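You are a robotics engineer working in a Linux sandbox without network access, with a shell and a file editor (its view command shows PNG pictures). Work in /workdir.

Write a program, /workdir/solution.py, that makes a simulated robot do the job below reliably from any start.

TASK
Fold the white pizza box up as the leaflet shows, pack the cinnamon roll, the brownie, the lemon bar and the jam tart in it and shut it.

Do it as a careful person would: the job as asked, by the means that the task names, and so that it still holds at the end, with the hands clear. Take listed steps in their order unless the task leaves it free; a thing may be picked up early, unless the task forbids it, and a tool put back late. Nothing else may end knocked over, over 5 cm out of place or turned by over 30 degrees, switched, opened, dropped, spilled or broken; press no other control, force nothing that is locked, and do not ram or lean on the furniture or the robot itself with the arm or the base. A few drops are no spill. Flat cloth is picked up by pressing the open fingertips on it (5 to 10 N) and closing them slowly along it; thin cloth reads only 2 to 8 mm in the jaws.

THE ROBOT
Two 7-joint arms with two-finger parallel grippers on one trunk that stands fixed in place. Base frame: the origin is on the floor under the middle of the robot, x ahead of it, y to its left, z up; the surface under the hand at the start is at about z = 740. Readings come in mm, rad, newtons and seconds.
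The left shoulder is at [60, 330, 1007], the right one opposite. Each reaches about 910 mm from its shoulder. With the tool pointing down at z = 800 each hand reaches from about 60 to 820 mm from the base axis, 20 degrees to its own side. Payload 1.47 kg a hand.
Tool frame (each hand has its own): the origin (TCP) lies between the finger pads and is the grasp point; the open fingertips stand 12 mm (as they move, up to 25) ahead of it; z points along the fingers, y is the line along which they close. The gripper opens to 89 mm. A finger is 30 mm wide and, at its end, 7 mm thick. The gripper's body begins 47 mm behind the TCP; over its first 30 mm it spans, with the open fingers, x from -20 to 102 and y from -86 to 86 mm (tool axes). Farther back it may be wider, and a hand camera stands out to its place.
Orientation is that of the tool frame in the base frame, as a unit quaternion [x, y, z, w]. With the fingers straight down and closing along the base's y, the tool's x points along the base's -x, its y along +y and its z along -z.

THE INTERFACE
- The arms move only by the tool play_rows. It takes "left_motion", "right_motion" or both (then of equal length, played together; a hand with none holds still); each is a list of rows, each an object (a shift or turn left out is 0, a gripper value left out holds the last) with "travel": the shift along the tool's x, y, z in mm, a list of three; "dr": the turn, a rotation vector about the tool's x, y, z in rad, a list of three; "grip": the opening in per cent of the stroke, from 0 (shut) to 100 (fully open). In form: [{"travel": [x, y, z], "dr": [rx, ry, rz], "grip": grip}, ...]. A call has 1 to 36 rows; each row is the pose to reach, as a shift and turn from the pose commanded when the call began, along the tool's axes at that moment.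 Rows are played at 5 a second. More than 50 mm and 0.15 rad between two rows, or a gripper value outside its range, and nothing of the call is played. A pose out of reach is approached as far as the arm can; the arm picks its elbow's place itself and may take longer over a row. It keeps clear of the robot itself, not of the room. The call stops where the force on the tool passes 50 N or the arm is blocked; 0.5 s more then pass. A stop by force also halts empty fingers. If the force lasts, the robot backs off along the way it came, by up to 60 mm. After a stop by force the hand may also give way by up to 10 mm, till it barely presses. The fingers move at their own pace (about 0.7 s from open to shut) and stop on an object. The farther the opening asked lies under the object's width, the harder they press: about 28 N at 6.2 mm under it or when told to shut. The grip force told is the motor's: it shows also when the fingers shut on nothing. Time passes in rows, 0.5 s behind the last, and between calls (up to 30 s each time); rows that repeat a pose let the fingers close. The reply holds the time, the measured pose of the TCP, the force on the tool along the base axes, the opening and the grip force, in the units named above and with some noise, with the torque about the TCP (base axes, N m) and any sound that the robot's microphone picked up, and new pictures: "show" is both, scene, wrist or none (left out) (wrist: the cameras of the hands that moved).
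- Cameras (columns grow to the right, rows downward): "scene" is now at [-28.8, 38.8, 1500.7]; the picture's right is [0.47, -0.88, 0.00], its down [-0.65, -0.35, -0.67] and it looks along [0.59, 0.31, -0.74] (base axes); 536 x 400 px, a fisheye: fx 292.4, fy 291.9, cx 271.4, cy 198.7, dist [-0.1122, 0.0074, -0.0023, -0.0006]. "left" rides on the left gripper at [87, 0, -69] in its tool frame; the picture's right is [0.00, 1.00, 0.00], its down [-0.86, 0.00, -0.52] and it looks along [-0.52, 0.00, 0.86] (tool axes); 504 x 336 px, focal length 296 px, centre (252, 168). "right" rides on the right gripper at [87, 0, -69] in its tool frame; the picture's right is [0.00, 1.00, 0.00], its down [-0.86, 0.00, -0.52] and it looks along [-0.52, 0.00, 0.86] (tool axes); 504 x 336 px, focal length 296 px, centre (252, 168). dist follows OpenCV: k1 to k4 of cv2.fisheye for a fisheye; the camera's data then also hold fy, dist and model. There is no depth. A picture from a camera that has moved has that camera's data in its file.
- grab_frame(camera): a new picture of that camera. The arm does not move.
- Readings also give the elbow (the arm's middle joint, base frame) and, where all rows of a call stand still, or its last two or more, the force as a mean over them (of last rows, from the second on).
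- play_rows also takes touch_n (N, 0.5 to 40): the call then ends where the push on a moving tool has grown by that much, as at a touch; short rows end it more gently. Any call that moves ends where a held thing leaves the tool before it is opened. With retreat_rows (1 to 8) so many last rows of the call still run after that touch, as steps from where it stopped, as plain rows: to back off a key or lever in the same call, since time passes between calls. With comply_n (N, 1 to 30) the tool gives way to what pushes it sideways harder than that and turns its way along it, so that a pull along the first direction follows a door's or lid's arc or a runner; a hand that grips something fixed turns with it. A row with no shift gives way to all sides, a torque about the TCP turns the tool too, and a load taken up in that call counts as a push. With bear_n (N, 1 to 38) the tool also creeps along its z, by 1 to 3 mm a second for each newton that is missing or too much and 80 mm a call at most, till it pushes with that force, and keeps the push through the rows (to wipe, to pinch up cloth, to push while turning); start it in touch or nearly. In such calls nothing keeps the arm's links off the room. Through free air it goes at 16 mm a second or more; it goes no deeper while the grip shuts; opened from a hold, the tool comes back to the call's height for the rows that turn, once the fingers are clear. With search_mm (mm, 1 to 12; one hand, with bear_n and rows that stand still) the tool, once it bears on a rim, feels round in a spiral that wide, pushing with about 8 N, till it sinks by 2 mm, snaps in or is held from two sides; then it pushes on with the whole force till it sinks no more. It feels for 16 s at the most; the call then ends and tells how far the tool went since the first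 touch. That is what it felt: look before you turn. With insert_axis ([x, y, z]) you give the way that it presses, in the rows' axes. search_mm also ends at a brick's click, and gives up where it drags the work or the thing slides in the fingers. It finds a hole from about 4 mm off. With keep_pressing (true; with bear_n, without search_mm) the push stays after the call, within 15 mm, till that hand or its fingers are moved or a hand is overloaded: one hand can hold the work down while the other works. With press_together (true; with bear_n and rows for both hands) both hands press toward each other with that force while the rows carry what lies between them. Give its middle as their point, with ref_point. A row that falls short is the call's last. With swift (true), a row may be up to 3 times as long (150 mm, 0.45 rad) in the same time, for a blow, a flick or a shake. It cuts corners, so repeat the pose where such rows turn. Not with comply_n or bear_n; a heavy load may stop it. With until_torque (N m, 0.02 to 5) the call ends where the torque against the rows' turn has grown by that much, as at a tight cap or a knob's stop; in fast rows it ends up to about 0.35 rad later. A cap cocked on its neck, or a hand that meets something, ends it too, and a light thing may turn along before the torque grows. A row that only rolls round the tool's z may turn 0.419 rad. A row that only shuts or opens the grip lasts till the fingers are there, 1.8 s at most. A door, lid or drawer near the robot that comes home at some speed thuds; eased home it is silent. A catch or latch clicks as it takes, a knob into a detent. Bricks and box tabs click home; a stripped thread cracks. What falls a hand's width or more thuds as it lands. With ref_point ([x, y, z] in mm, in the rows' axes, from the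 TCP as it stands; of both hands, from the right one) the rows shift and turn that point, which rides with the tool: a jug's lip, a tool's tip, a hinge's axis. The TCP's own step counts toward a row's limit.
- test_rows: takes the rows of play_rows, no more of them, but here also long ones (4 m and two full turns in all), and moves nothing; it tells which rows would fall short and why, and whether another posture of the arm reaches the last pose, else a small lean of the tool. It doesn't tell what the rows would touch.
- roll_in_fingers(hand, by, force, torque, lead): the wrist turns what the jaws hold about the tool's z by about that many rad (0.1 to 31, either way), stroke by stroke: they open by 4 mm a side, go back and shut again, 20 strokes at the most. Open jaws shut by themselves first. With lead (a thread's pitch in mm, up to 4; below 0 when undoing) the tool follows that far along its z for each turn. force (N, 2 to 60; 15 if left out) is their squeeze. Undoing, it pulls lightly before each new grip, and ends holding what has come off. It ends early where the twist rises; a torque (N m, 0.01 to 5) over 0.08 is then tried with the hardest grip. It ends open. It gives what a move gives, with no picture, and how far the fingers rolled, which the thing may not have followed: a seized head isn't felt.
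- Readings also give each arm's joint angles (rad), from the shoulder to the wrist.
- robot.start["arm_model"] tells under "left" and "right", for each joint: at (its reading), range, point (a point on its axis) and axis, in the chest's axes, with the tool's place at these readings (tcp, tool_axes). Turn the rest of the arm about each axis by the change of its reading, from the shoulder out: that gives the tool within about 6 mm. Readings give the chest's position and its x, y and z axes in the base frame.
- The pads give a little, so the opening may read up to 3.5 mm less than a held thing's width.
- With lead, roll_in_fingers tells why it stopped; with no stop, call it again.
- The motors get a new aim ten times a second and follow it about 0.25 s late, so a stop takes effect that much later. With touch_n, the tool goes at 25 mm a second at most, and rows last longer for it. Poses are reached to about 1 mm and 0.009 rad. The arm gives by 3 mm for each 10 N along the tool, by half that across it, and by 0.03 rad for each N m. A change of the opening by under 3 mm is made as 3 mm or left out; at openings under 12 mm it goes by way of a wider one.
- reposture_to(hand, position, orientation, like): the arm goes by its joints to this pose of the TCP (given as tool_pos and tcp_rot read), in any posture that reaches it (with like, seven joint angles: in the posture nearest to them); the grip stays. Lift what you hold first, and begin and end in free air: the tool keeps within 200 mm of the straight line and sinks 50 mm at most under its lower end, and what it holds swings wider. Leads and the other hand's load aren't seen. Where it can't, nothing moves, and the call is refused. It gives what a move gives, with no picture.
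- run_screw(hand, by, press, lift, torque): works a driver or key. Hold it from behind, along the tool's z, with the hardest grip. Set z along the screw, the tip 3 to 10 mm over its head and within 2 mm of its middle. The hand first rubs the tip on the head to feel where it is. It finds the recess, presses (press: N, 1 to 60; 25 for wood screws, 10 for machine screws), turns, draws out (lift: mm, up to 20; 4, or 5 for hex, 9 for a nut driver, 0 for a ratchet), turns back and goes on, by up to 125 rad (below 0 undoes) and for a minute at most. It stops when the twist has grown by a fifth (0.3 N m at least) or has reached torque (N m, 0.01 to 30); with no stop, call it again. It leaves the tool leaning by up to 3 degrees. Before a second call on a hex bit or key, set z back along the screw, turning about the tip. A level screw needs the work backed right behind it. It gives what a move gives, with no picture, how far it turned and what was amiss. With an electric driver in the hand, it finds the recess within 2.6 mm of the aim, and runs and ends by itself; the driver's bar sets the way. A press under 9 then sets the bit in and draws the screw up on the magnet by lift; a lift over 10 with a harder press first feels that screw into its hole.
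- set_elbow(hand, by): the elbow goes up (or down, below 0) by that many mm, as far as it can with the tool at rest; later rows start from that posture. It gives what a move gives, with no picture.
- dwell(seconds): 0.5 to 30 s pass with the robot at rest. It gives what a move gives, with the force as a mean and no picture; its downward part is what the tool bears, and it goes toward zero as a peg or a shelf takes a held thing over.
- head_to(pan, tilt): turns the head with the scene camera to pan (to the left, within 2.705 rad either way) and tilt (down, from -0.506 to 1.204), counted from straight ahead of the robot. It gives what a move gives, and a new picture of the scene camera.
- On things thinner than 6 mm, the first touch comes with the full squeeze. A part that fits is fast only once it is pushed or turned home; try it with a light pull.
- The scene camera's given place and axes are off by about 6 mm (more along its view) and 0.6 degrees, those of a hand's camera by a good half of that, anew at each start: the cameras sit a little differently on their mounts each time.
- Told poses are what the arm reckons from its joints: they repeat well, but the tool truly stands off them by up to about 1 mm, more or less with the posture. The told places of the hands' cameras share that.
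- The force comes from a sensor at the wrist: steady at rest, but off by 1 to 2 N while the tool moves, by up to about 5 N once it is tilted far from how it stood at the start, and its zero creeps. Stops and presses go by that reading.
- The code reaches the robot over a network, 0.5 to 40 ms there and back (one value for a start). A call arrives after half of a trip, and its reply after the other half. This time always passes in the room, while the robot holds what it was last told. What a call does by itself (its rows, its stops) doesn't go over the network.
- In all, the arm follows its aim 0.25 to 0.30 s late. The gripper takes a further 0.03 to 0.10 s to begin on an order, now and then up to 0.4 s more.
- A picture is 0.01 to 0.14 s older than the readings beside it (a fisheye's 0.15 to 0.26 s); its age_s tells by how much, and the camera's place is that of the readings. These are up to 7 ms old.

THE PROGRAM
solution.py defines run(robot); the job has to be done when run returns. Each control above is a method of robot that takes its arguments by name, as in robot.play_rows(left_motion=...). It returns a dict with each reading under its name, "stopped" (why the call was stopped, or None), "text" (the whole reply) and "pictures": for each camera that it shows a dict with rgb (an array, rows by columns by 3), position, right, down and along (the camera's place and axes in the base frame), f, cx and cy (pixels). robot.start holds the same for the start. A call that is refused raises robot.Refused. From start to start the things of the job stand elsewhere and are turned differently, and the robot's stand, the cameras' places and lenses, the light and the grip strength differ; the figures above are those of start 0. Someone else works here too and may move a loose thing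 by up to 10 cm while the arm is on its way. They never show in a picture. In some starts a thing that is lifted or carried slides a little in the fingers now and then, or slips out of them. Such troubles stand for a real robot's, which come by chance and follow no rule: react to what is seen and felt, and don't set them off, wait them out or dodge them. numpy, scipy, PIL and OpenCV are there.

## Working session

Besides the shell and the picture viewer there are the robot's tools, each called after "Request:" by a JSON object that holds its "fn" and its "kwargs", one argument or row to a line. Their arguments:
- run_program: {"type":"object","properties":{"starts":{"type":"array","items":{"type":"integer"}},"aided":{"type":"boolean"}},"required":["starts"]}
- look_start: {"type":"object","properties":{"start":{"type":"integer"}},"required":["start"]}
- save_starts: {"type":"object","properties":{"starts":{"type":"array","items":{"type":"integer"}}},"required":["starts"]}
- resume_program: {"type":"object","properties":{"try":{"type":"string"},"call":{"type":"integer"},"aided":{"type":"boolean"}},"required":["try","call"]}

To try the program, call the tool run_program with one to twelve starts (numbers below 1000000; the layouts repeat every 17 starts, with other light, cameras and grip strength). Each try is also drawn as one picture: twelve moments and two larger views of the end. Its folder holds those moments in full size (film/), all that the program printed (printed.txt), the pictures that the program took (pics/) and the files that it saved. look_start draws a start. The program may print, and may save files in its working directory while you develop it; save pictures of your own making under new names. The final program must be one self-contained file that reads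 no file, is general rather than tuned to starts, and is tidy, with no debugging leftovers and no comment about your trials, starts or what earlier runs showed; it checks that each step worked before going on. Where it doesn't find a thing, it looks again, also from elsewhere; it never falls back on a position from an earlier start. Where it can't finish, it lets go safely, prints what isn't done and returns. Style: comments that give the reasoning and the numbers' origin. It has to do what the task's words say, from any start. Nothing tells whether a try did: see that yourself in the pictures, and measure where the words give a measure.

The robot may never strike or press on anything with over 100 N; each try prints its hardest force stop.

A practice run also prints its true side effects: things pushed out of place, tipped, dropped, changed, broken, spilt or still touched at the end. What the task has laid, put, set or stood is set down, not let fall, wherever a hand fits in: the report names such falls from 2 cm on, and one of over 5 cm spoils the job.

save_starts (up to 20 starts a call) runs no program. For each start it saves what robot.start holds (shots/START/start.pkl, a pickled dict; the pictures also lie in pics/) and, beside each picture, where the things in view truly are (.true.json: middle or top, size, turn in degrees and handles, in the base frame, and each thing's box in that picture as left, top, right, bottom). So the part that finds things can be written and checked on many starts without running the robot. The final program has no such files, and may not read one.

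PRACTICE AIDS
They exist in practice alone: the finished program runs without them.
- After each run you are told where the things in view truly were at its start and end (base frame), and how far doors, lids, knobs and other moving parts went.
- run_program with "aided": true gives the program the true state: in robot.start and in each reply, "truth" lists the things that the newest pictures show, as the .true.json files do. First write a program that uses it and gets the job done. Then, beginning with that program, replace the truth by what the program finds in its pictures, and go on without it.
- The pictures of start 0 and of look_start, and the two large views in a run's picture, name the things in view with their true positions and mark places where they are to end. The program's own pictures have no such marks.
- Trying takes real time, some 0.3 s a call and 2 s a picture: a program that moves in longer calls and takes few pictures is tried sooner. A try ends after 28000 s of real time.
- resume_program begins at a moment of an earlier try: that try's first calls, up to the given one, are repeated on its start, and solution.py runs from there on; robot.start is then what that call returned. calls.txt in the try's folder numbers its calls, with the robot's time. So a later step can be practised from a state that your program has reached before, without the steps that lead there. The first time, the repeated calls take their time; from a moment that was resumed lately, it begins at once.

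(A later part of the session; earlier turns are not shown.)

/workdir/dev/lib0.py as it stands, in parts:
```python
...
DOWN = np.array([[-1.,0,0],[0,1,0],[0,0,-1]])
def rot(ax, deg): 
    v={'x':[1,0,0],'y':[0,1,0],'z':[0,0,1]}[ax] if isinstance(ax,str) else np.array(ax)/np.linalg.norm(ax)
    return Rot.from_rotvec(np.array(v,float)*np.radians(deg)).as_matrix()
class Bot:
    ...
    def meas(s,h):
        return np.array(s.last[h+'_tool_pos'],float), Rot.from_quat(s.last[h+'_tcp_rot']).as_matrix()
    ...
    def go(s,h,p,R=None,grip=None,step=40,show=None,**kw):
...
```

Request:
{"fn": "run_program", "kwargs": {
  "starts": [0],
  "aided": true
}}

```text
start 0: the program ran to its end; ended at 28 s after 14 calls; force stops 0; side effects: none; picture: runs/003_start0/film.png
truly, at the start (base frame, mm): white pizza box middle [463.0, 300.0, 741.0], turned -23.0 degrees; cinnamon roll middle [432.0, -30.0, 758.0], turned -29.0 degrees; white pizza box inside top [464.0, 302.0, 743.0], turned -23.0 degrees; brownie middle [454.0, -140.0, 755.0], turned -24.0 degrees; lemon bar middle [390.0, -105.0, 755.0], turned -33.0 degrees; jam tart middle [495.0, -64.0, 754.0], turned -29.0 degrees; baking tin middle [443.0, -85.0, 744.0], turned -29.0 degrees; white pizza box front wall middle [421.0, 199.0, 741.0], turned to -0.0 degrees (shut 90.0, open 0.0); white pizza box inner wall middle [400.0, 149.0, 741.0], turned to 0.0 degrees (shut 90.0, open 0.0); white pizza box wall top middle [410.0, 174.0, 741.0], turned to -0.0 degrees (shut 90.0, open 0.0); white pizza box left front ear middle [323.0, 237.0, 741.0], turned to -0.0 degrees (shut 90.0, open 0.0); white pizza box right front ear middle [517.0, 156.0, 741.0], turned to -0.0 degrees (shut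 90.0, open 0.0); white pizza box left side middle [366.0, 341.0, 741.0], turned to 0.0 degrees (shut 90.0, open 0.0); leaflet middle [748.0, 79.0, 873.0], turned -87.0 degrees; white pizza box right side middle [560.0, 260.0, 741.0], turned to 0.0 degrees (shut 90.0, open 0.0); white pizza box back wall middle [505.0, 402.0, 741.0], turned to -0.0 degrees (shut 90.0, open 0.0)
truly, at the end (base frame, mm): white pizza box middle [463.0, 300.0, 741.0], turned -23.0 degrees; cinnamon roll middle [432.0, -30.0, 758.0], turned -29.0 degrees; white pizza box inside top [464.0, 302.0, 743.0], turned -23.0 degrees; brownie middle [454.0, -140.0, 755.0], turned -24.0 degrees; lemon bar middle [390.0, -105.0, 755.0], turned -33.0 degrees; jam tart middle [495.0, -64.0, 754.0], turned -29.0 degrees; baking tin middle [443.0, -85.0, 744.0], turned -29.0 degrees; white pizza box right front ear middle [517.0, 156.0, 741.0], turned to -0.0 degrees (shut 90.0, open 0.0); white pizza box inner wall middle [400.0, 149.0, 741.0], turned to 0.0 degrees (shut 90.0, open 0.0); white pizza box wall top middle [410.0, 174.0, 741.0], turned to -0.0 degrees (shut 90.0, open 0.0); leaflet middle [748.0, 79.0, 873.0], turned -87.0 degrees; white pizza box front wall middle [421.0, 199.0, 741.0], turned to -0.0 degrees (shut 90.0, open 0.0); white pizza box left front ear middle [323.0, 237.0, 741.0], turned to -0.0 degrees (shut 90.0, open 0.0); white pizza box left side middle [366.0, 341.0, 741.0], turned to 0.0 degrees (shut 90.0, open 0.0); white pizza box right side middle [560.0, 260.0, 741.0], turned to 0.0 degrees (shut 90.0, open 0.0); white pizza box left back ear middle [408.0, 442.0, 741.0], turned to 0.0 degrees (shut 90.0, open 0.0)
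truly, parts that move: white pizza box front wall turns from 90 (shut) to 0 (open) degrees: -0 at the start, -0 to -0 on the way, -0 at the end; white pizza box inner wall turns from 90 (shut) to 0 (open) degrees: 0 at the start, 0 to 0 on the way, 0 at the end; white pizza box wall top turns from 90 (shut) to 0 (open) degrees: -0 at the start, -0 to -0 on the way, -0 at the end; white pizza box left front ear turns from 90 (shut) to 0 (open) degrees: -0 at the start, -0 to -0 on the way, -0 at the end; white pizza box right front ear turns from 90 (shut) to 0 (open) degrees: -0 at the start, -0 to -0 on the way, -0 at the end; white pizza box left side turns from 90 (shut) to 0 (open) degrees: 0 at the start, 0 to 0 on the way, 0 at the end; white pizza box right side turns from 90 (shut) to 0 (open) degrees: 0 at the start, 0 to 0 on the way, 0 at the end; white pizza box back wall turns from 90 (shut) to 0 (open) degrees: -0 at the start, -0 to -0 on the way, -0 at the end
0.053, -0.263]
left_force: [0.0, 0.1, 0.2]
left_moment: [-0.03, -0.01, 0.0]
left_grip_width: 88.9
left_finger_force: 0.0
left_joint angles: [-0.73, 0.869, 1.07, 1.55, -0.754, 1.751, -3.063]
left_elbow: [270.0, 456.0, 1177.2]
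right_tool_pos: [399.7, -299.7, 1000.4]
right_tcp_rot: [0.001, 1.0, 0.0, 0.0]
right_force: [-0.1, 0.3, 0.1]
right_moment: [-0.04, -0.01, 0.0]
right_grip_width: 88.9
right_finger_force: 0.1
right_joint angles: [0.302, -0.468, -0.183, 2.382, -0.087, 1.222, -2.971]
right_elbow: [-18.9, -365.0, 1292.1]
left joints allow a turn about the tool's z of: [0.175, -6.283]
chest position: [0.0, 0.2, 1007.1]
chest axes: [[1.0, 0.0001, 0.0], [-0.0001, 1.0, -0.0001], [0.0, 0.0001, 1.0]]
head pan, tilt: [0.489, 0.836]
time: 23.1
left_tool_pos: [570.6, 448.8, 856.2]
left_tcp_rot: [0.192, 0.945, 0.05, -0.259]
left_force: [-0.3, -0.4, 0.3]
left_moment: [0.01, -0.06, -0.04]
left_grip_width: 88.9
left_finger_force: 0.0
left_joint angles: [-0.82, 1.552, 1.829, 1.283, -1.58, 2.356, -3.06]
left_elbow: [297.2, 510.1, 1026.0]
left hand out of reach, approached as far as the arm can: row 3 (row 3: joint 7 at its end (1 is at the shoulder); short by 7.0 mm and 0.0 rad)
right_tool_pos: [400.4, -299.4, 1000.3]
right_tcp_rot: [0.0, 1.0, 0.0, 0.0]
right_force: [-0.4, 0.0, -0.1]
right_moment: [-0.01, -0.06, 0.0]
right_grip_width: 88.9
right_finger_force: 0.1
right_joint angles: [0.304, -0.468, -0.182, 2.382, -0.087, 1.222, -2.971]
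right_elbow: [-18.9, -365.0, 1292.1]
left joints allow a turn about the tool's z of: [0.0, -6.109]
chest position: [0.0, 0.1, 1007.1]
chest axes: [[1.0, 0.0003, 0.0], [-0.0003, 1.0, 0.0001], [0.0, -0.0001, 1.0]]
head pan, tilt: [0.489, 0.836]
time: 27.5
left_tool_pos: [384.8, 263.7, 1050.2]
left_tcp_rot: [-0.002, 1.0, 0.001, 0.0]
left_force: [0.0, 0.0, -0.1]
left_moment: [-0.02, -0.01, -0.02]
left_grip_width: 88.9
left_finger_force: 0.0
left_joint angles: [-1.068, 1.496, 2.384, 2.142, -0.986, 2.178, -1.847]
left_elbow: [231.1, 565.8, 1067.0]
right_tool_pos: [482.4, -85.0, 846.3]
right_tcp_rot: [-0.001, 0.964, -0.002, -0.266]
right_force: [0.5, -0.1, 0.9]
right_moment: [-0.02, -0.06, -0.01]
right_grip_width: 88.9
right_finger_force: 0.1
right_joint angles: [0.436, 0.593, -0.017, 1.566, 0.216, 1.485, -2.796]
right_elbow: [248.0, -243.1, 1220.9]
right joints allow a turn about the tool's z of: [6.283, -0.349]
chest position: [0.1, 0.1, 1007.1]
chest axes: [[1.0, 0.0001, 0.0], [-0.0001, 1.0, 0.0], [0.0, 0.0, 1.0]]
head pan, tilt: [0.489, 0.836]
```

```bash
cd /workdir; ls runs/003_start0 runs/003_start0/pics; head -3 runs/003_start0/printed.txt; cat runs/003_start0/calls.txt | head -20; cat > dev/mont.py <<'E'
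import sys
from PIL import Image
out=sys.argv[1]; cols=int(sys.argv[2]); sc=float(sys.argv[3]); fl=sys.argv[4:]
flip=False
if fl[0]=='flip': flip=True; fl=fl[1:]
ims=[Image.open(f).convert('RGB') for f in fl]
if flip: ims=[i.rotate(180) for i in ims]
ims=[i.resize((int(i.width*sc),int(i.height*sc)),Image.LANCZOS) for i in ims]
w=max(i.width for i in ims);h=max(i.height for i in ims)
W=Image.new('RGB',(w*cols,h*((len(ims)+cols-1)//cols)))
for k,i in enumerate(ims): W.paste(i,(w*(k%cols),h*(k//cols)))
W.save(out)
E
F=($(ls runs/003_start0/pics/*left.png)); echo ${F[@]}; python3 dev/mont.py dev/a.png 1 2.5 flip ${F[1]}
```

```text
runs/003_start0:
calls.txt
film
film.png
pics
printed.txt
solution.py

runs/003_start0/pics:
000_left.json
000_left.png
000_right.json
000_right.png
000_scene.json
000_scene.png
002_left.json
002_left.png
003_left.json
003_left.png
005_left.json
005_left.png
006_left.json
006_left.png
007_left.json
007_left.png
008_left.json
008_left.png
010_left.json
010_left.png
011_left.json
011_left.png
012_left.json
012_left.png
014_left.json
014_left.png
015_left.json
015_left.png
018_right.json
018_right.png
/workdir/runs/003_start0 ['.link', 'solution.py', 'printed.txt', 'pics'] True
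time: 4.2
left_tool_pos: [589.3, 78.4, 1019.6]
1 2.2 s play_rows
2 4.2 s play_rows
3 6.6 s play_rows
4 8.6 s play_rows
5 10.2 s play_rows
6 11.4 s play_rows
7 13.0 s play_rows
8 14.3 s play_rows
9 17.7 s play_rows
10 20.2 s play_rows
11 21.9 s play_rows
12 23.1 s play_rows
13 25.5 s play_rows
14 27.5 s play_rows
runs/003_start0/pics/000_left.png runs/003_start0/pics/002_left.png runs/003_start0/pics/003_left.png runs/003_start0/pics/005_left.png runs/003_start0/pics/006_left.png runs/003_start0/pics/007_left.png runs/003_start0/pics/008_left.png runs/003_start0/pics/010_left.png runs/003_start0/pics/011_left.png runs/003_start0/pics/012_left.png runs/003_start0/pics/014_left.png runs/003_start0/pics/015_left.png
```

View /workdir/dev/a.png

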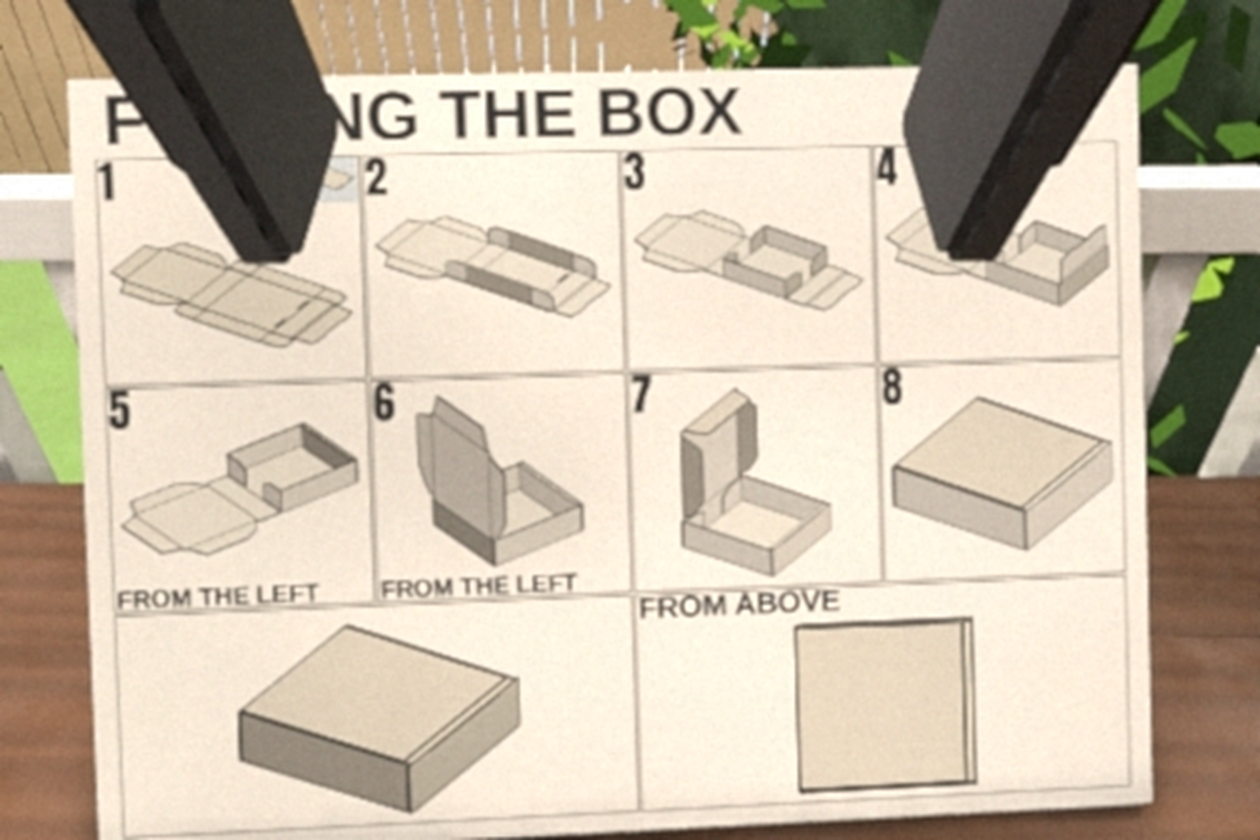

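```bash
cd /workdir; F=($(ls runs/003_start0/pics/*left.png)); python3 dev/mont.py dev/a.png 2 1.5 flip ${F[2]} ${F[6]} ${F[3]} ${F[7]};  python3 dev/mont.py dev/b.png 2 1.5 flip ${F[8]} ${F[9]} ${F[10]} ${F[11]}
```

```text
(no output)
```

View /workdir/dev/a.png

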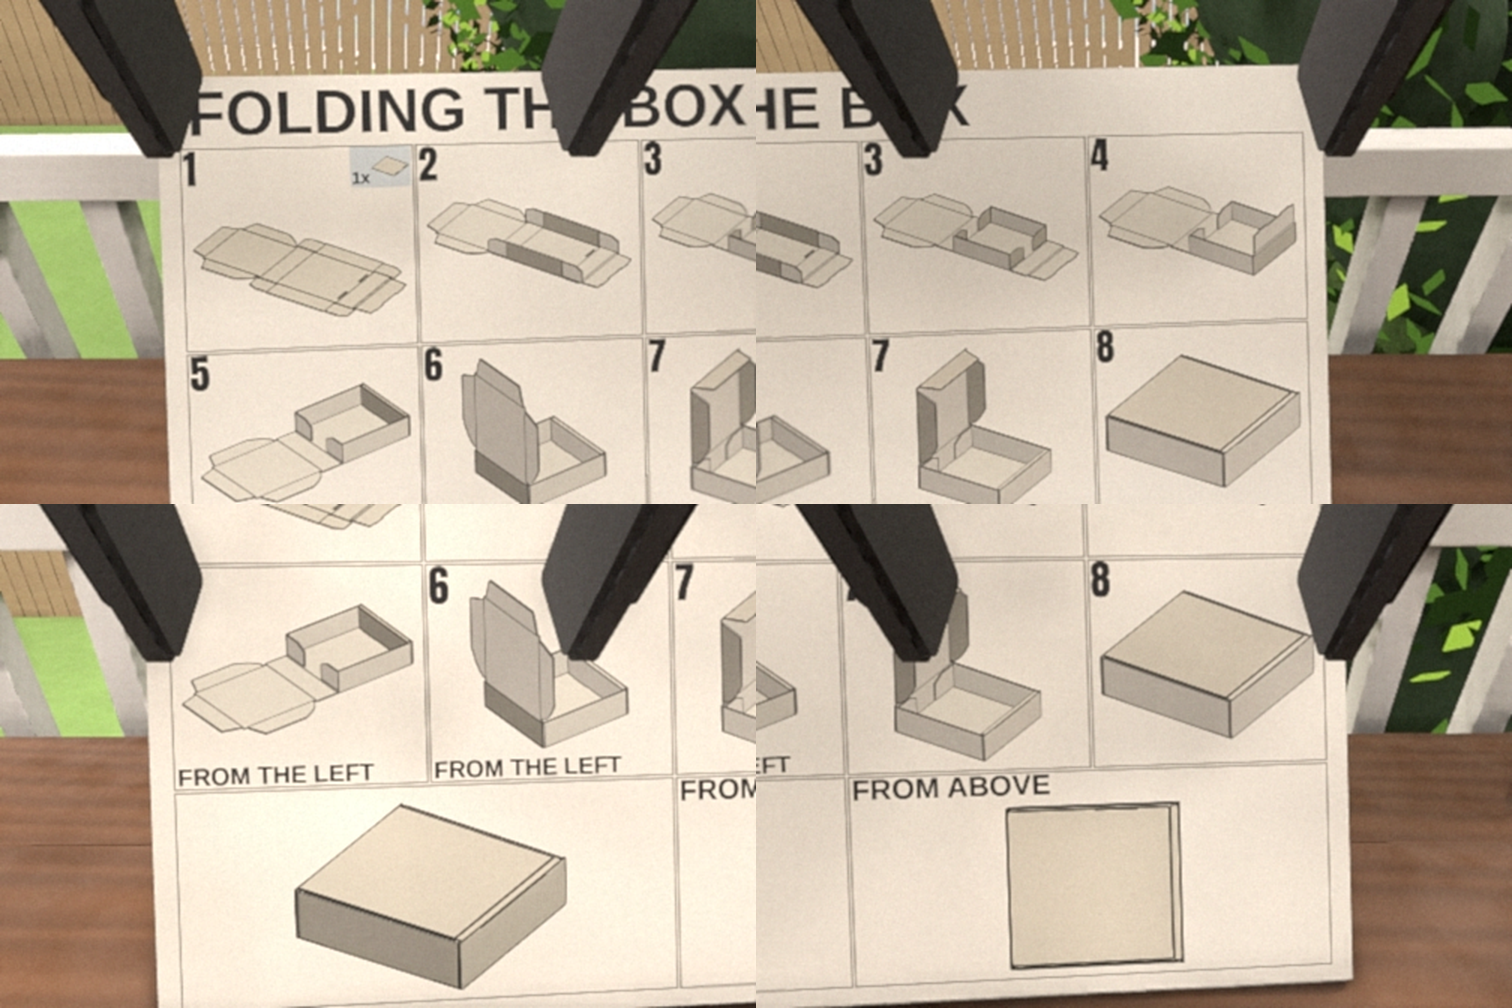

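View /workdir/dev/b.png

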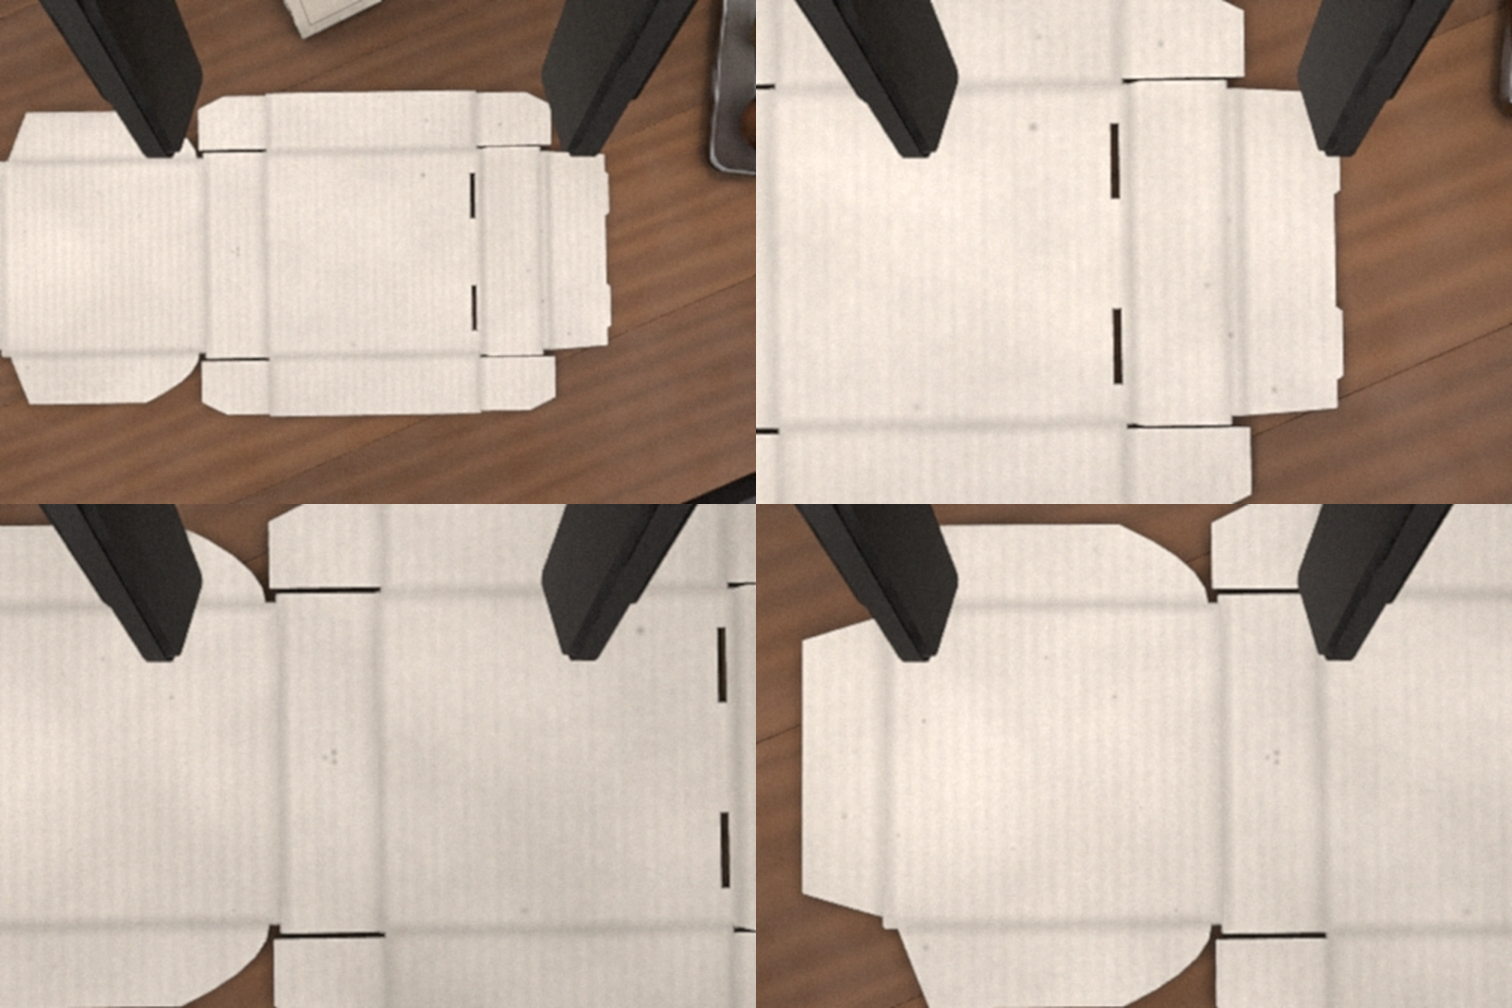

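```bash
cd /workdir; pip list 2>/dev/null | head -30; cat > dev/rect.py <<'E'
import numpy as np, json, cv2
from PIL import Image
def load(f):
    p=json.load(open(f.replace('.png','.json'))); p['rgb']=np.array(Image.open(f).convert('RGB')); return p
def proj(p,X):
    d=X-np.array(p['position']); x=d@np.array(p['right']); y=d@np.array(p['down']); z=d@np.array(p['along'])
    if 'dist' in p:
        r=np.hypot(x,y); th=np.arctan2(r,z); k=p['dist']; td=th*(1+k[0]*th**2+k[1]*th**4+k[2]*th**6+k[3]*th**8)
        s=td/np.maximum(r,1e-9); return p['cx']+p['f']*x*s, p['cy']+p['fy']*y*s
    return p['cx']+p['f']*x/z, p['cy']+p['f']*y/z
if __name__=='__main__':
    a=np.radians(-22.5); c=np.array([463,300.])
    S=3
    v,u=np.meshgrid(np.arange(-200,350,1/S),np.arange(-145,145,1/S))
    X=np.stack([c[0]+np.cos(a)*u-np.sin(a)*v,c[1]+np.sin(a)*u+np.cos(a)*v,u*0+743],-1)
    out=np.zeros(u.shape+(3,),np.uint8)
    for n,m in [('011',v<999),('015',(v>150)&(u<45)),('014',(v>-20)&(v<=150)&(u<45)),('012',(v<=-20)&(u<45))]:
        p=load(f'runs/003_start0/pics/{n}_left.png'); x,y=proj(p,X)
        im=cv2.remap(p['rgb'],(x-.5).astype('f4'),(y-.5).astype('f4'),cv2.INTER_CUBIC); ok=m&(x>0)&(x<504)&(y>0)&(y<336)
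        out[ok]=im[ok]
    for t in range(-200,350,20):
        cv2.line(out,((t+200)*S,0),((t+200)*S,out.shape[0]),(0,120,255),1); cv2.putText(out,str(t),((t+200)*S+2,12),0,.4,(255,255,0))
    for t in range(-140,145,20):
        cv2.line(out,(0,(t+145)*S),(out.shape[1],(t+145)*S),(0,120,255),1); cv2.putText(out,str(t),(2,(t+145)*S-2),0,.4,(255,255,0))
    Image.fromarray(out).save('dev/a.png')
E
python3 dev/rect.py
```

```text
(no output)
```

View /workdir/dev/a.png

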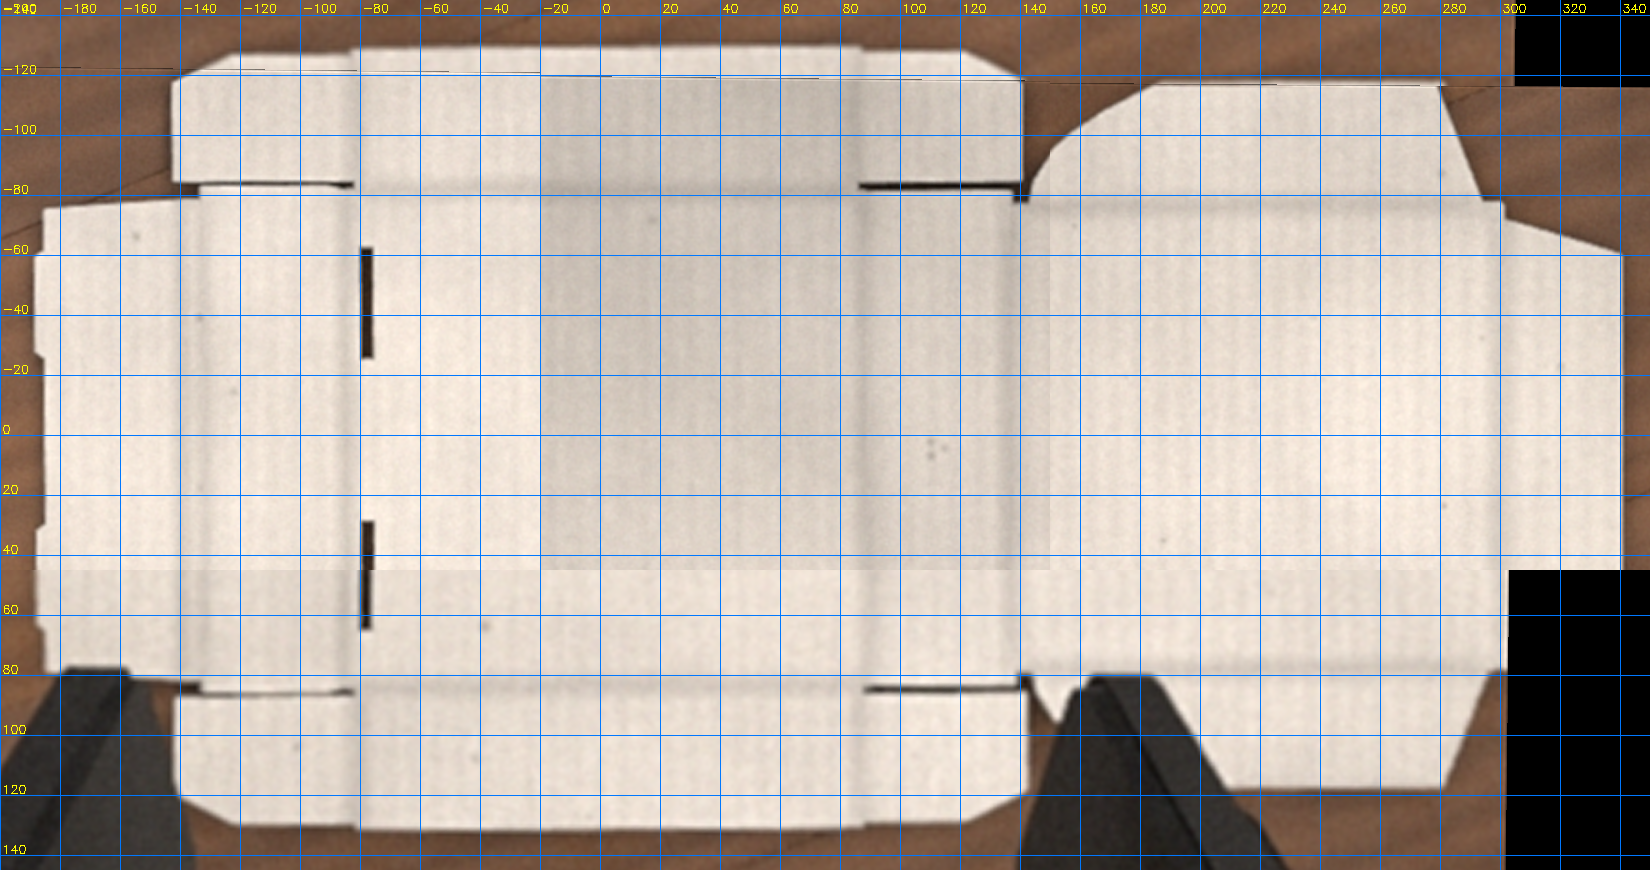

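```bash
cd /workdir; cat dev/lib0.py > solution.py; cat >> solution.py <<'E'
def run(robot):
    b=Bot(robot)
    b.go('left',[450,120,1000],DOWN,grip=0)
    R=rot('x',90)@DOWN
    d=R@np.array([-.52,0,.86]); 
    cam=np.array([450,120,1040])-d*230
    b.go('right',[350,-200,1030],R)
    b.go('right',cam-R@np.array([87,0,-69.]),R)
    az=np.degrees(np.arctan2(d[1],d[0]))
    for yaw,g in ((az,0),(az,100),(az+90,100),(az+90,0)):
        b.go('left',[450,120,1000],rot('z',yaw)@DOWN,grip=g)
        r=b.go('left',[450,120,1000],grip=g)
        robot.grab_frame(camera='right'); print(b.meas('left'),r['left_grip_width'])
    b.go('right',[350,-200,1030],R)
    b.go('right',[400,-300,1000],DOWN)
    b.go('left',[600,0,900],DOWN)
    for g in (0,20,40,60,80,100):
        b.go('left',[600,0,775],DOWN,grip=g); b.go('left',[600,0,775],DOWN,grip=g)
        r=b.go('left',[600,0,745],step=1.5,touch_n=2)
        print(g,r['left_grip_width'],r['left_tool_pos'],r['left_force'],r['stopped'])
        r=robot.dwell(seconds=.5); print('   ',r['left_tool_pos'],r['left_force'])
    print(r['text']); print(r.keys())
    b.go('left',[600,0,900],DOWN)
E
```

```text
(no output)
```

Request:
{"fn": "run_program", "kwargs": {
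  "starts": [2]
}}

```text
start 2: the program ran to its end; ended at 63 s after 43 calls; force stops 0; side effects: none; picture: runs/004_start2/film.png
truly, at the start (base frame, mm): white pizza box middle [435.0, 121.0, 741.0], turned 8.0 degrees; cinnamon roll middle [687.0, -223.0, 758.0], turned -152.0 degrees; white pizza box inside top [434.0, 122.0, 743.0], turned 8.0 degrees; brownie middle [582.0, -182.0, 755.0], turned -147.0 degrees; lemon bar middle [646.0, -148.0, 755.0], turned -156.0 degrees; jam tart middle [623.0, -257.0, 754.0], turned -152.0 degrees; white pizza box front wall middle [450.0, 12.0, 741.0], turned to -0.0 degrees (shut 90.0, open 0.0); white pizza box right side middle [539.0, 135.0, 741.0], turned to 0.0 degrees (shut 90.0, open 0.0); white pizza box wall top middle [453.0, -15.0, 741.0], turned to -0.0 degrees (shut 90.0, open 0.0); white pizza box right front ear middle [554.0, 24.0, 741.0], turned to -0.0 degrees (shut 90.0, open 0.0); white pizza box left side middle [330.0, 106.0, 741.0], turned to 0.0 degrees (shut 90.0, open 0.0); white pizza box inner wall middle [457.0, -41.0, 741.0], turned to 0.0 degrees (shut 90.0, open 0.0); white pizza box left front ear middle [346.0, -5.0, 741.0], turned to -0.0 degrees (shut 90.0, open 0.0); white pizza box back wall middle [420.0, 230.0, 741.0], turned to -0.0 degrees (shut 90.0, open 0.0); white pizza box right back ear middle [524.0, 244.0, 741.0], turned to 0.0 degrees (shut 90.0, open 0.0); white pizza box left back ear middle [316.0, 215.0, 741.0], turned to 0.0 degrees (shut 90.0, open 0.0)
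truly, at the end (base frame, mm): white pizza box middle [435.0, 121.0, 741.0], turned 8.0 degrees; cinnamon roll middle [687.0, -223.0, 758.0], turned -152.0 degrees; white pizza box inside top [434.0, 122.0, 743.0], turned 8.0 degrees; brownie middle [582.0, -182.0, 755.0], turned -147.0 degrees; lemon bar middle [646.0, -148.0, 755.0], turned -156.0 degrees; jam tart middle [623.0, -257.0, 754.0], turned -152.0 degrees; white pizza box right front ear middle [554.0, 24.0, 741.0], turned to -0.0 degrees (shut 90.0, open 0.0); white pizza box wall top middle [453.0, -15.0, 741.0], turned to -0.0 degrees (shut 90.0, open 0.0); white pizza box right side middle [539.0, 135.0, 741.0], turned to 0.0 degrees (shut 90.0, open 0.0); white pizza box inner wall middle [457.0, -41.0, 741.0], turned to 0.0 degrees (shut 90.0, open 0.0); white pizza box front wall middle [450.0, 12.0, 741.0], turned to -0.0 degrees (shut 90.0, open 0.0); baking tin middle [634.0, -203.0, 744.0], turned -152.0 degrees; leaflet middle [720.0, 259.0, 873.0], turned -77.0 degrees; white pizza box left front ear middle [346.0, -5.0, 741.0], turned to -0.0 degrees (shut 90.0, open 0.0); white pizza box right back ear middle [524.0, 244.0, 741.0], turned to 0.0 degrees (shut 90.0, open 0.0); white pizza box left side middle [330.0, 106.0, 741.0], turned to 0.0 degrees (shut 90.0, open 0.0)
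truly, parts that move: white pizza box front wall turns from 90 (shut) to 0 (open) degrees: -0 at the start, -0 to -0 on the way, -0 at the end; white pizza box right side turns from 90 (shut) to 0 (open) degrees: 0 at the start, 0 to 0 on the way, 0 at the end; white pizza box wall top turns from 90 (shut) to 0 (open) degrees: -0 at the start, -0 to -0 on the way, -0 at the end; white pizza box right front ear turns from 90 (shut) to 0 (open) degrees: -0 at the start, -0 to -0 on the way, -0 at the end; white pizza box left side turns from 90 (shut) to 0 (open) degrees: 0 at the start, 0 to 0 on the way, 0 at the end; white pizza box inner wall turns from 90 (shut) to 0 (open) degrees: 0 at the start, 0 to 0 on the way, 0 at the end; white pizza box left front ear turns from 90 (shut) to 0 (open) degrees: -0 at the start, -0 to -0 on the way, -0 at the end; white pizza box back wall turns from 90 (shut) to 0 (open) degrees: -0 at the start, -0 to -0 on the way, -0 at the end
764.7] [-0.1, 0.0, -0.3]
STOP stopped in row 11 (left hand): the force on the tool changed by as much as was asked; the commanded pose now lies on the row's line, as far along as the tool got
60 52.8 [599.4, -0.0, 762.5] [-0.3, 0.3, 0.5] stopped in row 11 (left hand): the force on the tool changed by as much as was asked; the commanded pose now lies on the row's line, as far along as the tool got
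    [599.4, -0.0, 762.5] [-0.1, 0.4, 0.1]
STOP stopped in row 13 (left hand): the force on the tool changed by as much as was asked; the commanded pose now lies on the row's line, as far along as the tool got
80 70.8 [600.6, 0.2, 758.5] [0.0, 0.0, 0.2] stopped in row 13 (left hand): the force on the tool changed by as much as was asked; the commanded pose now lies on the row's line, as far along as the tool got
    [600.5, 0.2, 758.5] [-0.1, 0.1, 0.0]
STOP stopped in row 17 (left hand): the force on the tool changed by as much as was asked; the commanded pose now lies on the row's line, as far along as the tool got
100 88.8 [599.8, 0.1, 752.3] [0.1, 0.0, 0.4] stopped in row 17 (left hand): the force on the tool changed by as much as was asked; the commanded pose now lies on the row's line, as far along as the tool got
    [599.8, 0.1, 752.3] [0.1, 0.2, 0.3]
time: 61.6
left_tool_pos: [599.8, 0.1, 752.3]
left_tcp_rot: [0.003, 1.0, -0.001, -0.004]
left_force: [0.1, 0.2, 0.3]
left_mean force: [0.11, 0.13, 0.23]
left_moment: [-0.02, 0.01, 0.0]
left_grip_width: 88.8
left_finger_force: 0.1
left_joint angles: [0.302, 0.852, 0.323, 1.468, -0.309, 0.878, -2.426]
left_elbow: [297.0, 239.1, 1163.0]
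right_tool_pos: [399.9, -300.3, 1000.5]
right_tcp_rot: [0.001, 1.0, -0.002, 0.001]
right_force: [0.1, -0.1, 0.1]
right_mean force: [0.03, -0.1, 0.04]
right_moment: [0.02, 0.01, -0.01]
right_grip_width: 88.8
right_finger_force: 0.1
right_joint angles: [1.272, -0.843, -0.885, 2.339, -0.625, 1.449, -2.463]
right_elbow: [41.0, -530.0, 1227.1]
chest position: [-0.0, 0.1, 1007.0]
chest axes: [[1.0, 0.0, 0.0], [0.0, 1.0, 0.0], [0.0, 0.0, 1.0]]
head pan, tilt: [0.319, 1.075]
dict_keys(['stopped', 'text', 'time', 'left_tool_pos', 'left_tcp_rot', 'left_force', 'left_mean force', 'left_moment', 'left_grip_width', 'left_finger_force', 'left_joint angles', 'left_elbow', 'right_tool_pos', 'right_tcp_rot', 'right_force', 'right_mean force', 'right_moment', 'right_grip_width', 'right_finger_force', 'right_joint angles', 'right_elbow', 'chest position', 'chest axes', 'head pan, tilt', 'pictures'])
```

```bash
cd /workdir; grep -v STOP runs/004_start2/printed.txt | cut -c1-90 | head -24; ls runs/004_start2/pics/*right.png; cat > dev/fing.py <<'E'
import sys; sys.path.insert(0,'dev')
from rect import *
import glob
F=sorted(glob.glob('runs/004_start2/pics/*right.png'))[1:]
outs=[]
for f in F:
    p=load(f); a=np.array(p['along']); a[2]=0; a/=np.linalg.norm(a); e=np.cross(a,[0,0,1])
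    S=3
    x,z=np.meshgrid(np.arange(-120,120,1/S),np.arange(130,-40,-1/S))
    X=np.array([450,120,1000.])+x[...,None]*e+z[...,None]*np.array([0,0,1.])
    u,v=proj(p,X); im=cv2.remap(p['rgb'],(u-.5).astype('f4'),(v-.5).astype('f4'),cv2.INTER_CUBIC)
    im=(255*(im/255.)**.6).astype('u1')
    for t in range(-120,120,20):
        cv2.line(im,((t+120)*S,0),((t+120)*S,999),(255,0,0),1); cv2.putText(im,str(t),((t+120)*S+2,12),0,.4,(255,0,0))
    for t in range(-40,130,20):
        cv2.line(im,(0,(130-t)*S),(999,(130-t)*S),(255,0,0),1); cv2.putText(im,str(t),(2,(130-t)*S-2),0,.4,(255,0,0))
    outs.append(im)
Image.fromarray(np.vstack([np.hstack(outs[:2]),np.hstack(outs[2:])])).save('dev/a.png')
E
python3 dev/fing.py
```

```text
(array([ 450.2,  120. , 1000.1]), array([[-0.5, -0.9,  0. ],
       [-0.9,  0.5,  0. ],
       [-0. ,  0. , -1. ]])) 0.0
(array([ 450.2,  120. , 1000.1]), array([[-0.5, -0.9,  0. ],
       [-0.9,  0.5,  0. ],
       [-0. ,  0. , -1. ]])) 88.8
(array([ 450.2,  119.9, 1000.1]), array([[ 0.9, -0.5, -0. ],
       [-0.5, -0.9, -0. ],
       [-0. ,  0. , -1. ]])) 88.8
(array([ 450.2,  119.9, 1000.1]), array([[ 0.9, -0.5, -0. ],
       [-0.5, -0.9, -0. ],
       [-0. ,  0. , -1. ]])) 0.0
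0 0.0 [599.8, -0.1, 764.6] [0.0, 0.3, 0.4] stopped in row 9 (left hand): the force on the 
    [599.8, -0.1, 764.6] [0.0, 0.1, 0.1]
20 18.0 [600.3, 0.2, 765.3] [0.1, 0.1, 0.2] stopped in row 8 (left hand): the force on the
    [600.3, 0.2, 765.3] [0.0, 0.2, 0.1]
40 36.0 [600.3, -0.5, 764.6] [0.0, 0.0, 0.2] stopped in row 9 (left hand): the force on th
    [600.4, -0.5, 764.7] [-0.1, 0.0, -0.3]
60 52.8 [599.4, -0.0, 762.5] [-0.3, 0.3, 0.5] stopped in row 11 (left hand): the force on 
    [599.4, -0.0, 762.5] [-0.1, 0.4, 0.1]
80 70.8 [600.6, 0.2, 758.5] [0.0, 0.0, 0.2] stopped in row 13 (left hand): the force on th
    [600.5, 0.2, 758.5] [-0.1, 0.1, 0.0]
100 88.8 [599.8, 0.1, 752.3] [0.1, 0.0, 0.4] stopped in row 17 (left hand): the force on t
    [599.8, 0.1, 752.3] [0.1, 0.2, 0.3]
runs/004_start2/pics/000_right.png
runs/004_start2/pics/007_right.png
runs/004_start2/pics/011_right.png
runs/004_start2/pics/014_right.png
runs/004_start2/pics/018_right.png
```

View /workdir/dev/a.png

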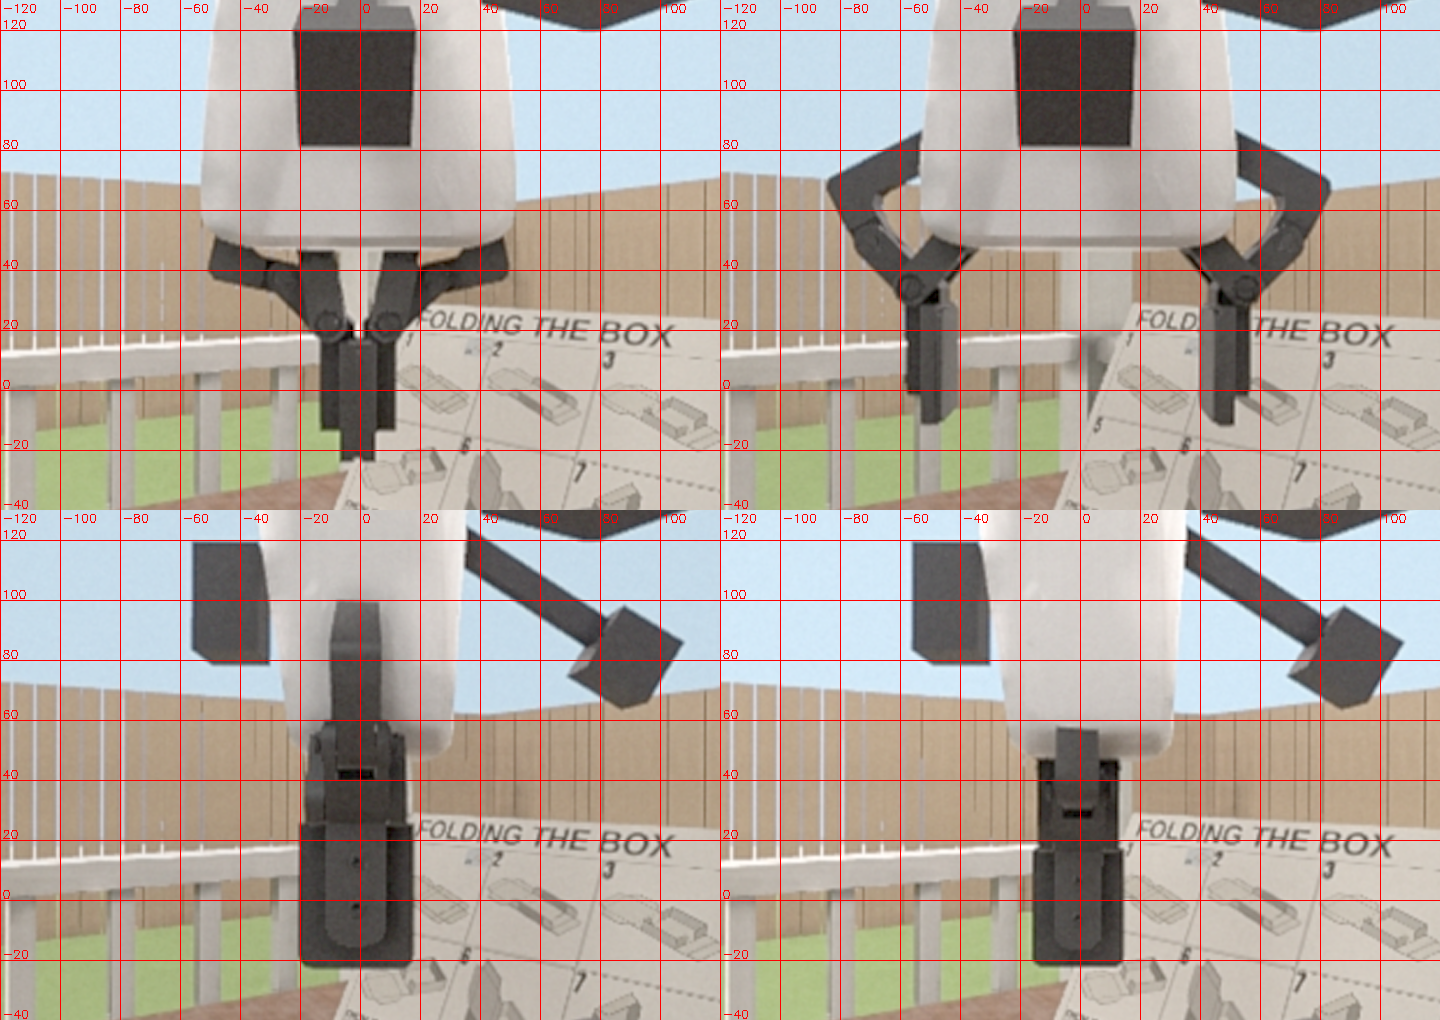

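```bash
cd /workdir; cat > dev/lib1.py <<'E'
import numpy as np, os, json
from scipy.spatial.transform import Rotation as Rot
np.set_printoptions(precision=1, suppress=True, linewidth=160)
DOWN = np.array([[-1.,0,0],[0,1,0],[0,0,-1]])
L,Rt='left','right'
def rot(ax, deg): 
    v={'x':[1,0,0],'y':[0,1,0],'z':[0,0,1]}[ax] if isinstance(ax,str) else np.array(ax)/np.linalg.norm(ax)
    return Rot.from_rotvec(np.array(v,float)*np.radians(deg)).as_matrix()
def tiplen(w): return np.sqrt(54.8**2-(w/2-9)**2)-29.7
def V(*a): return np.array(a,float)
def cosd(a): return np.cos(np.radians(a))
def sind(a): return np.sin(np.radians(a))
class Bot:
    def __init__(s, robot):
        s.r=robot; s.last=robot.start; s.cmd={}; s.w={}; s.T={}
        for h in (L,Rt): s.sync(h); s.w[h]=s.last[h+'_grip_width']
        s.take(robot.start); s.n=0
    def take(s,r):
        s.last={**s.last,**r}
        t=r.get('truth')
        if t:
            for x in (t['things'] if isinstance(t,dict) else t): s.T[x['name'].replace('white pizza box ','')]=x
        s.fresh=t
    def meas(s,h):
        return np.array(s.last[h+'_tool_pos'],float), Rot.from_quat(s.last[h+'_tcp_rot']).as_matrix()
    def sync(s,h): s.cmd[h]=s.meas(h)
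    def dense(s,h,wps,step,astep=0.14):
        p0,R0=s.cmd[h]; w0=s.w[h]; out=[]
        for p,R,w in wps:
            rv=Rot.from_matrix(R0.T@R).as_rotvec()
            n=int(max(1,np.ceil(np.linalg.norm(p-p0)/step),np.ceil(np.linalg.norm(rv)/astep)))
            for i in range(1,n+1): out.append((p0+(p-p0)*i/n,R0@Rot.from_rotvec(rv*i/n).as_matrix(),w0+(w-w0)*i/n))
            p0,R0,w0=p,R,w
        return out
    def rows(s,h,ps):
        p0,R0=s.cmd[h]
        return [{'travel':(R0.T@(p-p0)).tolist(),'dr':Rot.from_matrix(R0.T@R).as_rotvec().tolist(),'grip':float(np.clip(w/.889,0,100))} for p,R,w in ps]
    def play(s,plan,step=40,show=None,**kw):
        D={h:s.dense(h,w,step) for h,w in plan.items()}
        n=max(len(d) for d in D.values())
        for d in D.values(): d+= [d[-1]]*(n-len(d))
        for i in range(0,n,36):
            k=dict(kw)
            if show and i+36>=n: k['show']=show
            r=s.r.play_rows(**{h+'_motion':s.rows(h,d[i:i+36]) for h,d in D.items()},**k); s.take(r); s.n+=1
            for l in r['text'].split('\n'):
                if any(x in l for x in ('short','sound','heard','click','thud','clear of')): print('   !!',l[:200])
            for h,d in D.items():
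                p,R,w=d[i:i+36][-1]; s.w[h]=w
                if r['stopped'] or 'bear_n' in kw or 'comply_n' in kw or 'short by' in r['text']: s.sync(h)
                else: s.cmd[h]=(p,R)
            if r['stopped']:
                if 'as was asked' not in r['stopped']: print('   STOP',r['stopped'][:160])
                break
        return r
    def go(s,h,wps,**kw): return s.play({h:wps if isinstance(wps,list) else [wps]},**kw)
    def posture(s,h,pose,like=None):
        p,R,w=pose
        k={'like':list(map(float,like))} if like is not None else {}
        r=s.r.reposture_to(hand=h,position=p.tolist(),orientation=Rot.from_matrix(R).as_quat().tolist(),**k); s.take(r); s.cmd[h]=(p,R); s.n+=1
    def shot(s,cam='scene'):
        s.take(s.r.grab_frame(camera=cam))
    def angles(s,tag='',cam='scene'):
        if cam: s.shot(cam)
        t=s.fresh; t=t['things'] if isinstance(t,dict) else t
        ab=lambda n:''.join(w[0] for w in n.replace('white pizza box ','').split())
        bx=[(x['centre'],x['yaw'],x['tilt']) for x in t if x['name']=='white pizza box']
        print(f'[{s.n}]',tag,' '.join(f"{ab(x['name'])}={x['now']:.0f}" for x in sorted(t,key=lambda x:x['name']) if 'now' in x),*bx)
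    def frame(s):
        b=s.T['white pizza box']; s.c=V(*b['centre'][:2],740.)
        ax=s.T.get('front wall',{}).get('pivot'); bw=s.T.get('back wall',{}).get('pivot')
        s.yaw=b['yaw']; s.B=rot('z',s.yaw)
    def P(s,u,v,z,psi,w=0,lean=(0,0),y=0,x=0):
        """tip point (tool x,y offset) at box (u,v,z); hand leans toward (+u,+v) by lean degrees"""
        a=np.hypot(*lean); Rl=rot([-lean[1],lean[0],0],a) if a else np.eye(3)
        R=s.B@Rl@rot('z',psi)@DOWN
        return (s.c+s.B@V(u,v,z)-R@V(x,y,tiplen(w)),R,w)
    def tip(s,h,y=0):
        p,R=s.meas(h); return s.B.T@(p+R@V(0,y,tiplen(s.last[h+'_grip_width']))-s.c)
    def F(s,h): return s.B.T@np.array(s.last[h+'_force'])
    def st(s,h,tag=''): print('   ',tag,h[0],'tip',s.tip(h),'F',s.F(h),'w',s.last[h+'_grip_width'])
    def spin(s,h,deg):
        p,R=s.cmd[h]; n=int(np.ceil(abs(deg)/60))
        s.go(h,[(p,rot('z',deg*i/n)@R,s.w[h]) for i in range(1,n+1)])
E
cat > dev/mk.sh <<'E'
#!/bin/bash
# usage: mk.sh lib files...  < body
cat "$@" - > /workdir/solution.py
E
chmod +x dev/mk.sh; dev/mk.sh dev/lib1.py <<'E'
def run(robot):
    b=Bot(robot); b.frame(); P=b.P
    b.go(L,P(-30,200,200,0)); b.spin(L,180)
    b.go(Rt,P(60,-150,200,0)); b.spin(Rt,-270)
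    H=lambda z:P(-40,20,z,180,0,(-15,20))
    b.go(L,[H(100),H(15)])
    b.go(L,H(0),touch_n=3,step=2); b.st(L)
    p,R=b.cmd[L]; b.go(L,[(p,R,0)]*6,bear_n=15,keep_pressing=True); b.st(L)
    b.go(Rt,[P(145,-20,100,-270),P(145,-20,8,-270)])
    b.go(Rt,P(145,-20,-5,-270),touch_n=2,step=2); b.st(Rt); z0=b.tip(Rt)[2]
    b.go(Rt,P(145,-20,z0+.5,-270))
    b.go(Rt,P(125,-20,z0+.5,-270),touch_n=3,step=1); b.st(Rt); b.st(L)
    u0=b.tip(Rt)[0]; print(b.last['text'])
    b.angles('touch')
    for th in (0,3,6,10,15,20,30,40):
        b.go(Rt,P(u0-1-47.5*(1-cosd(th)),-20,z0+.5+47.5*sind(th),-270),step=2); b.st(Rt,th); b.st(L); b.angles(th)
    b.shot(Rt); b.shot(L)
E
```

```text
(no output)
```

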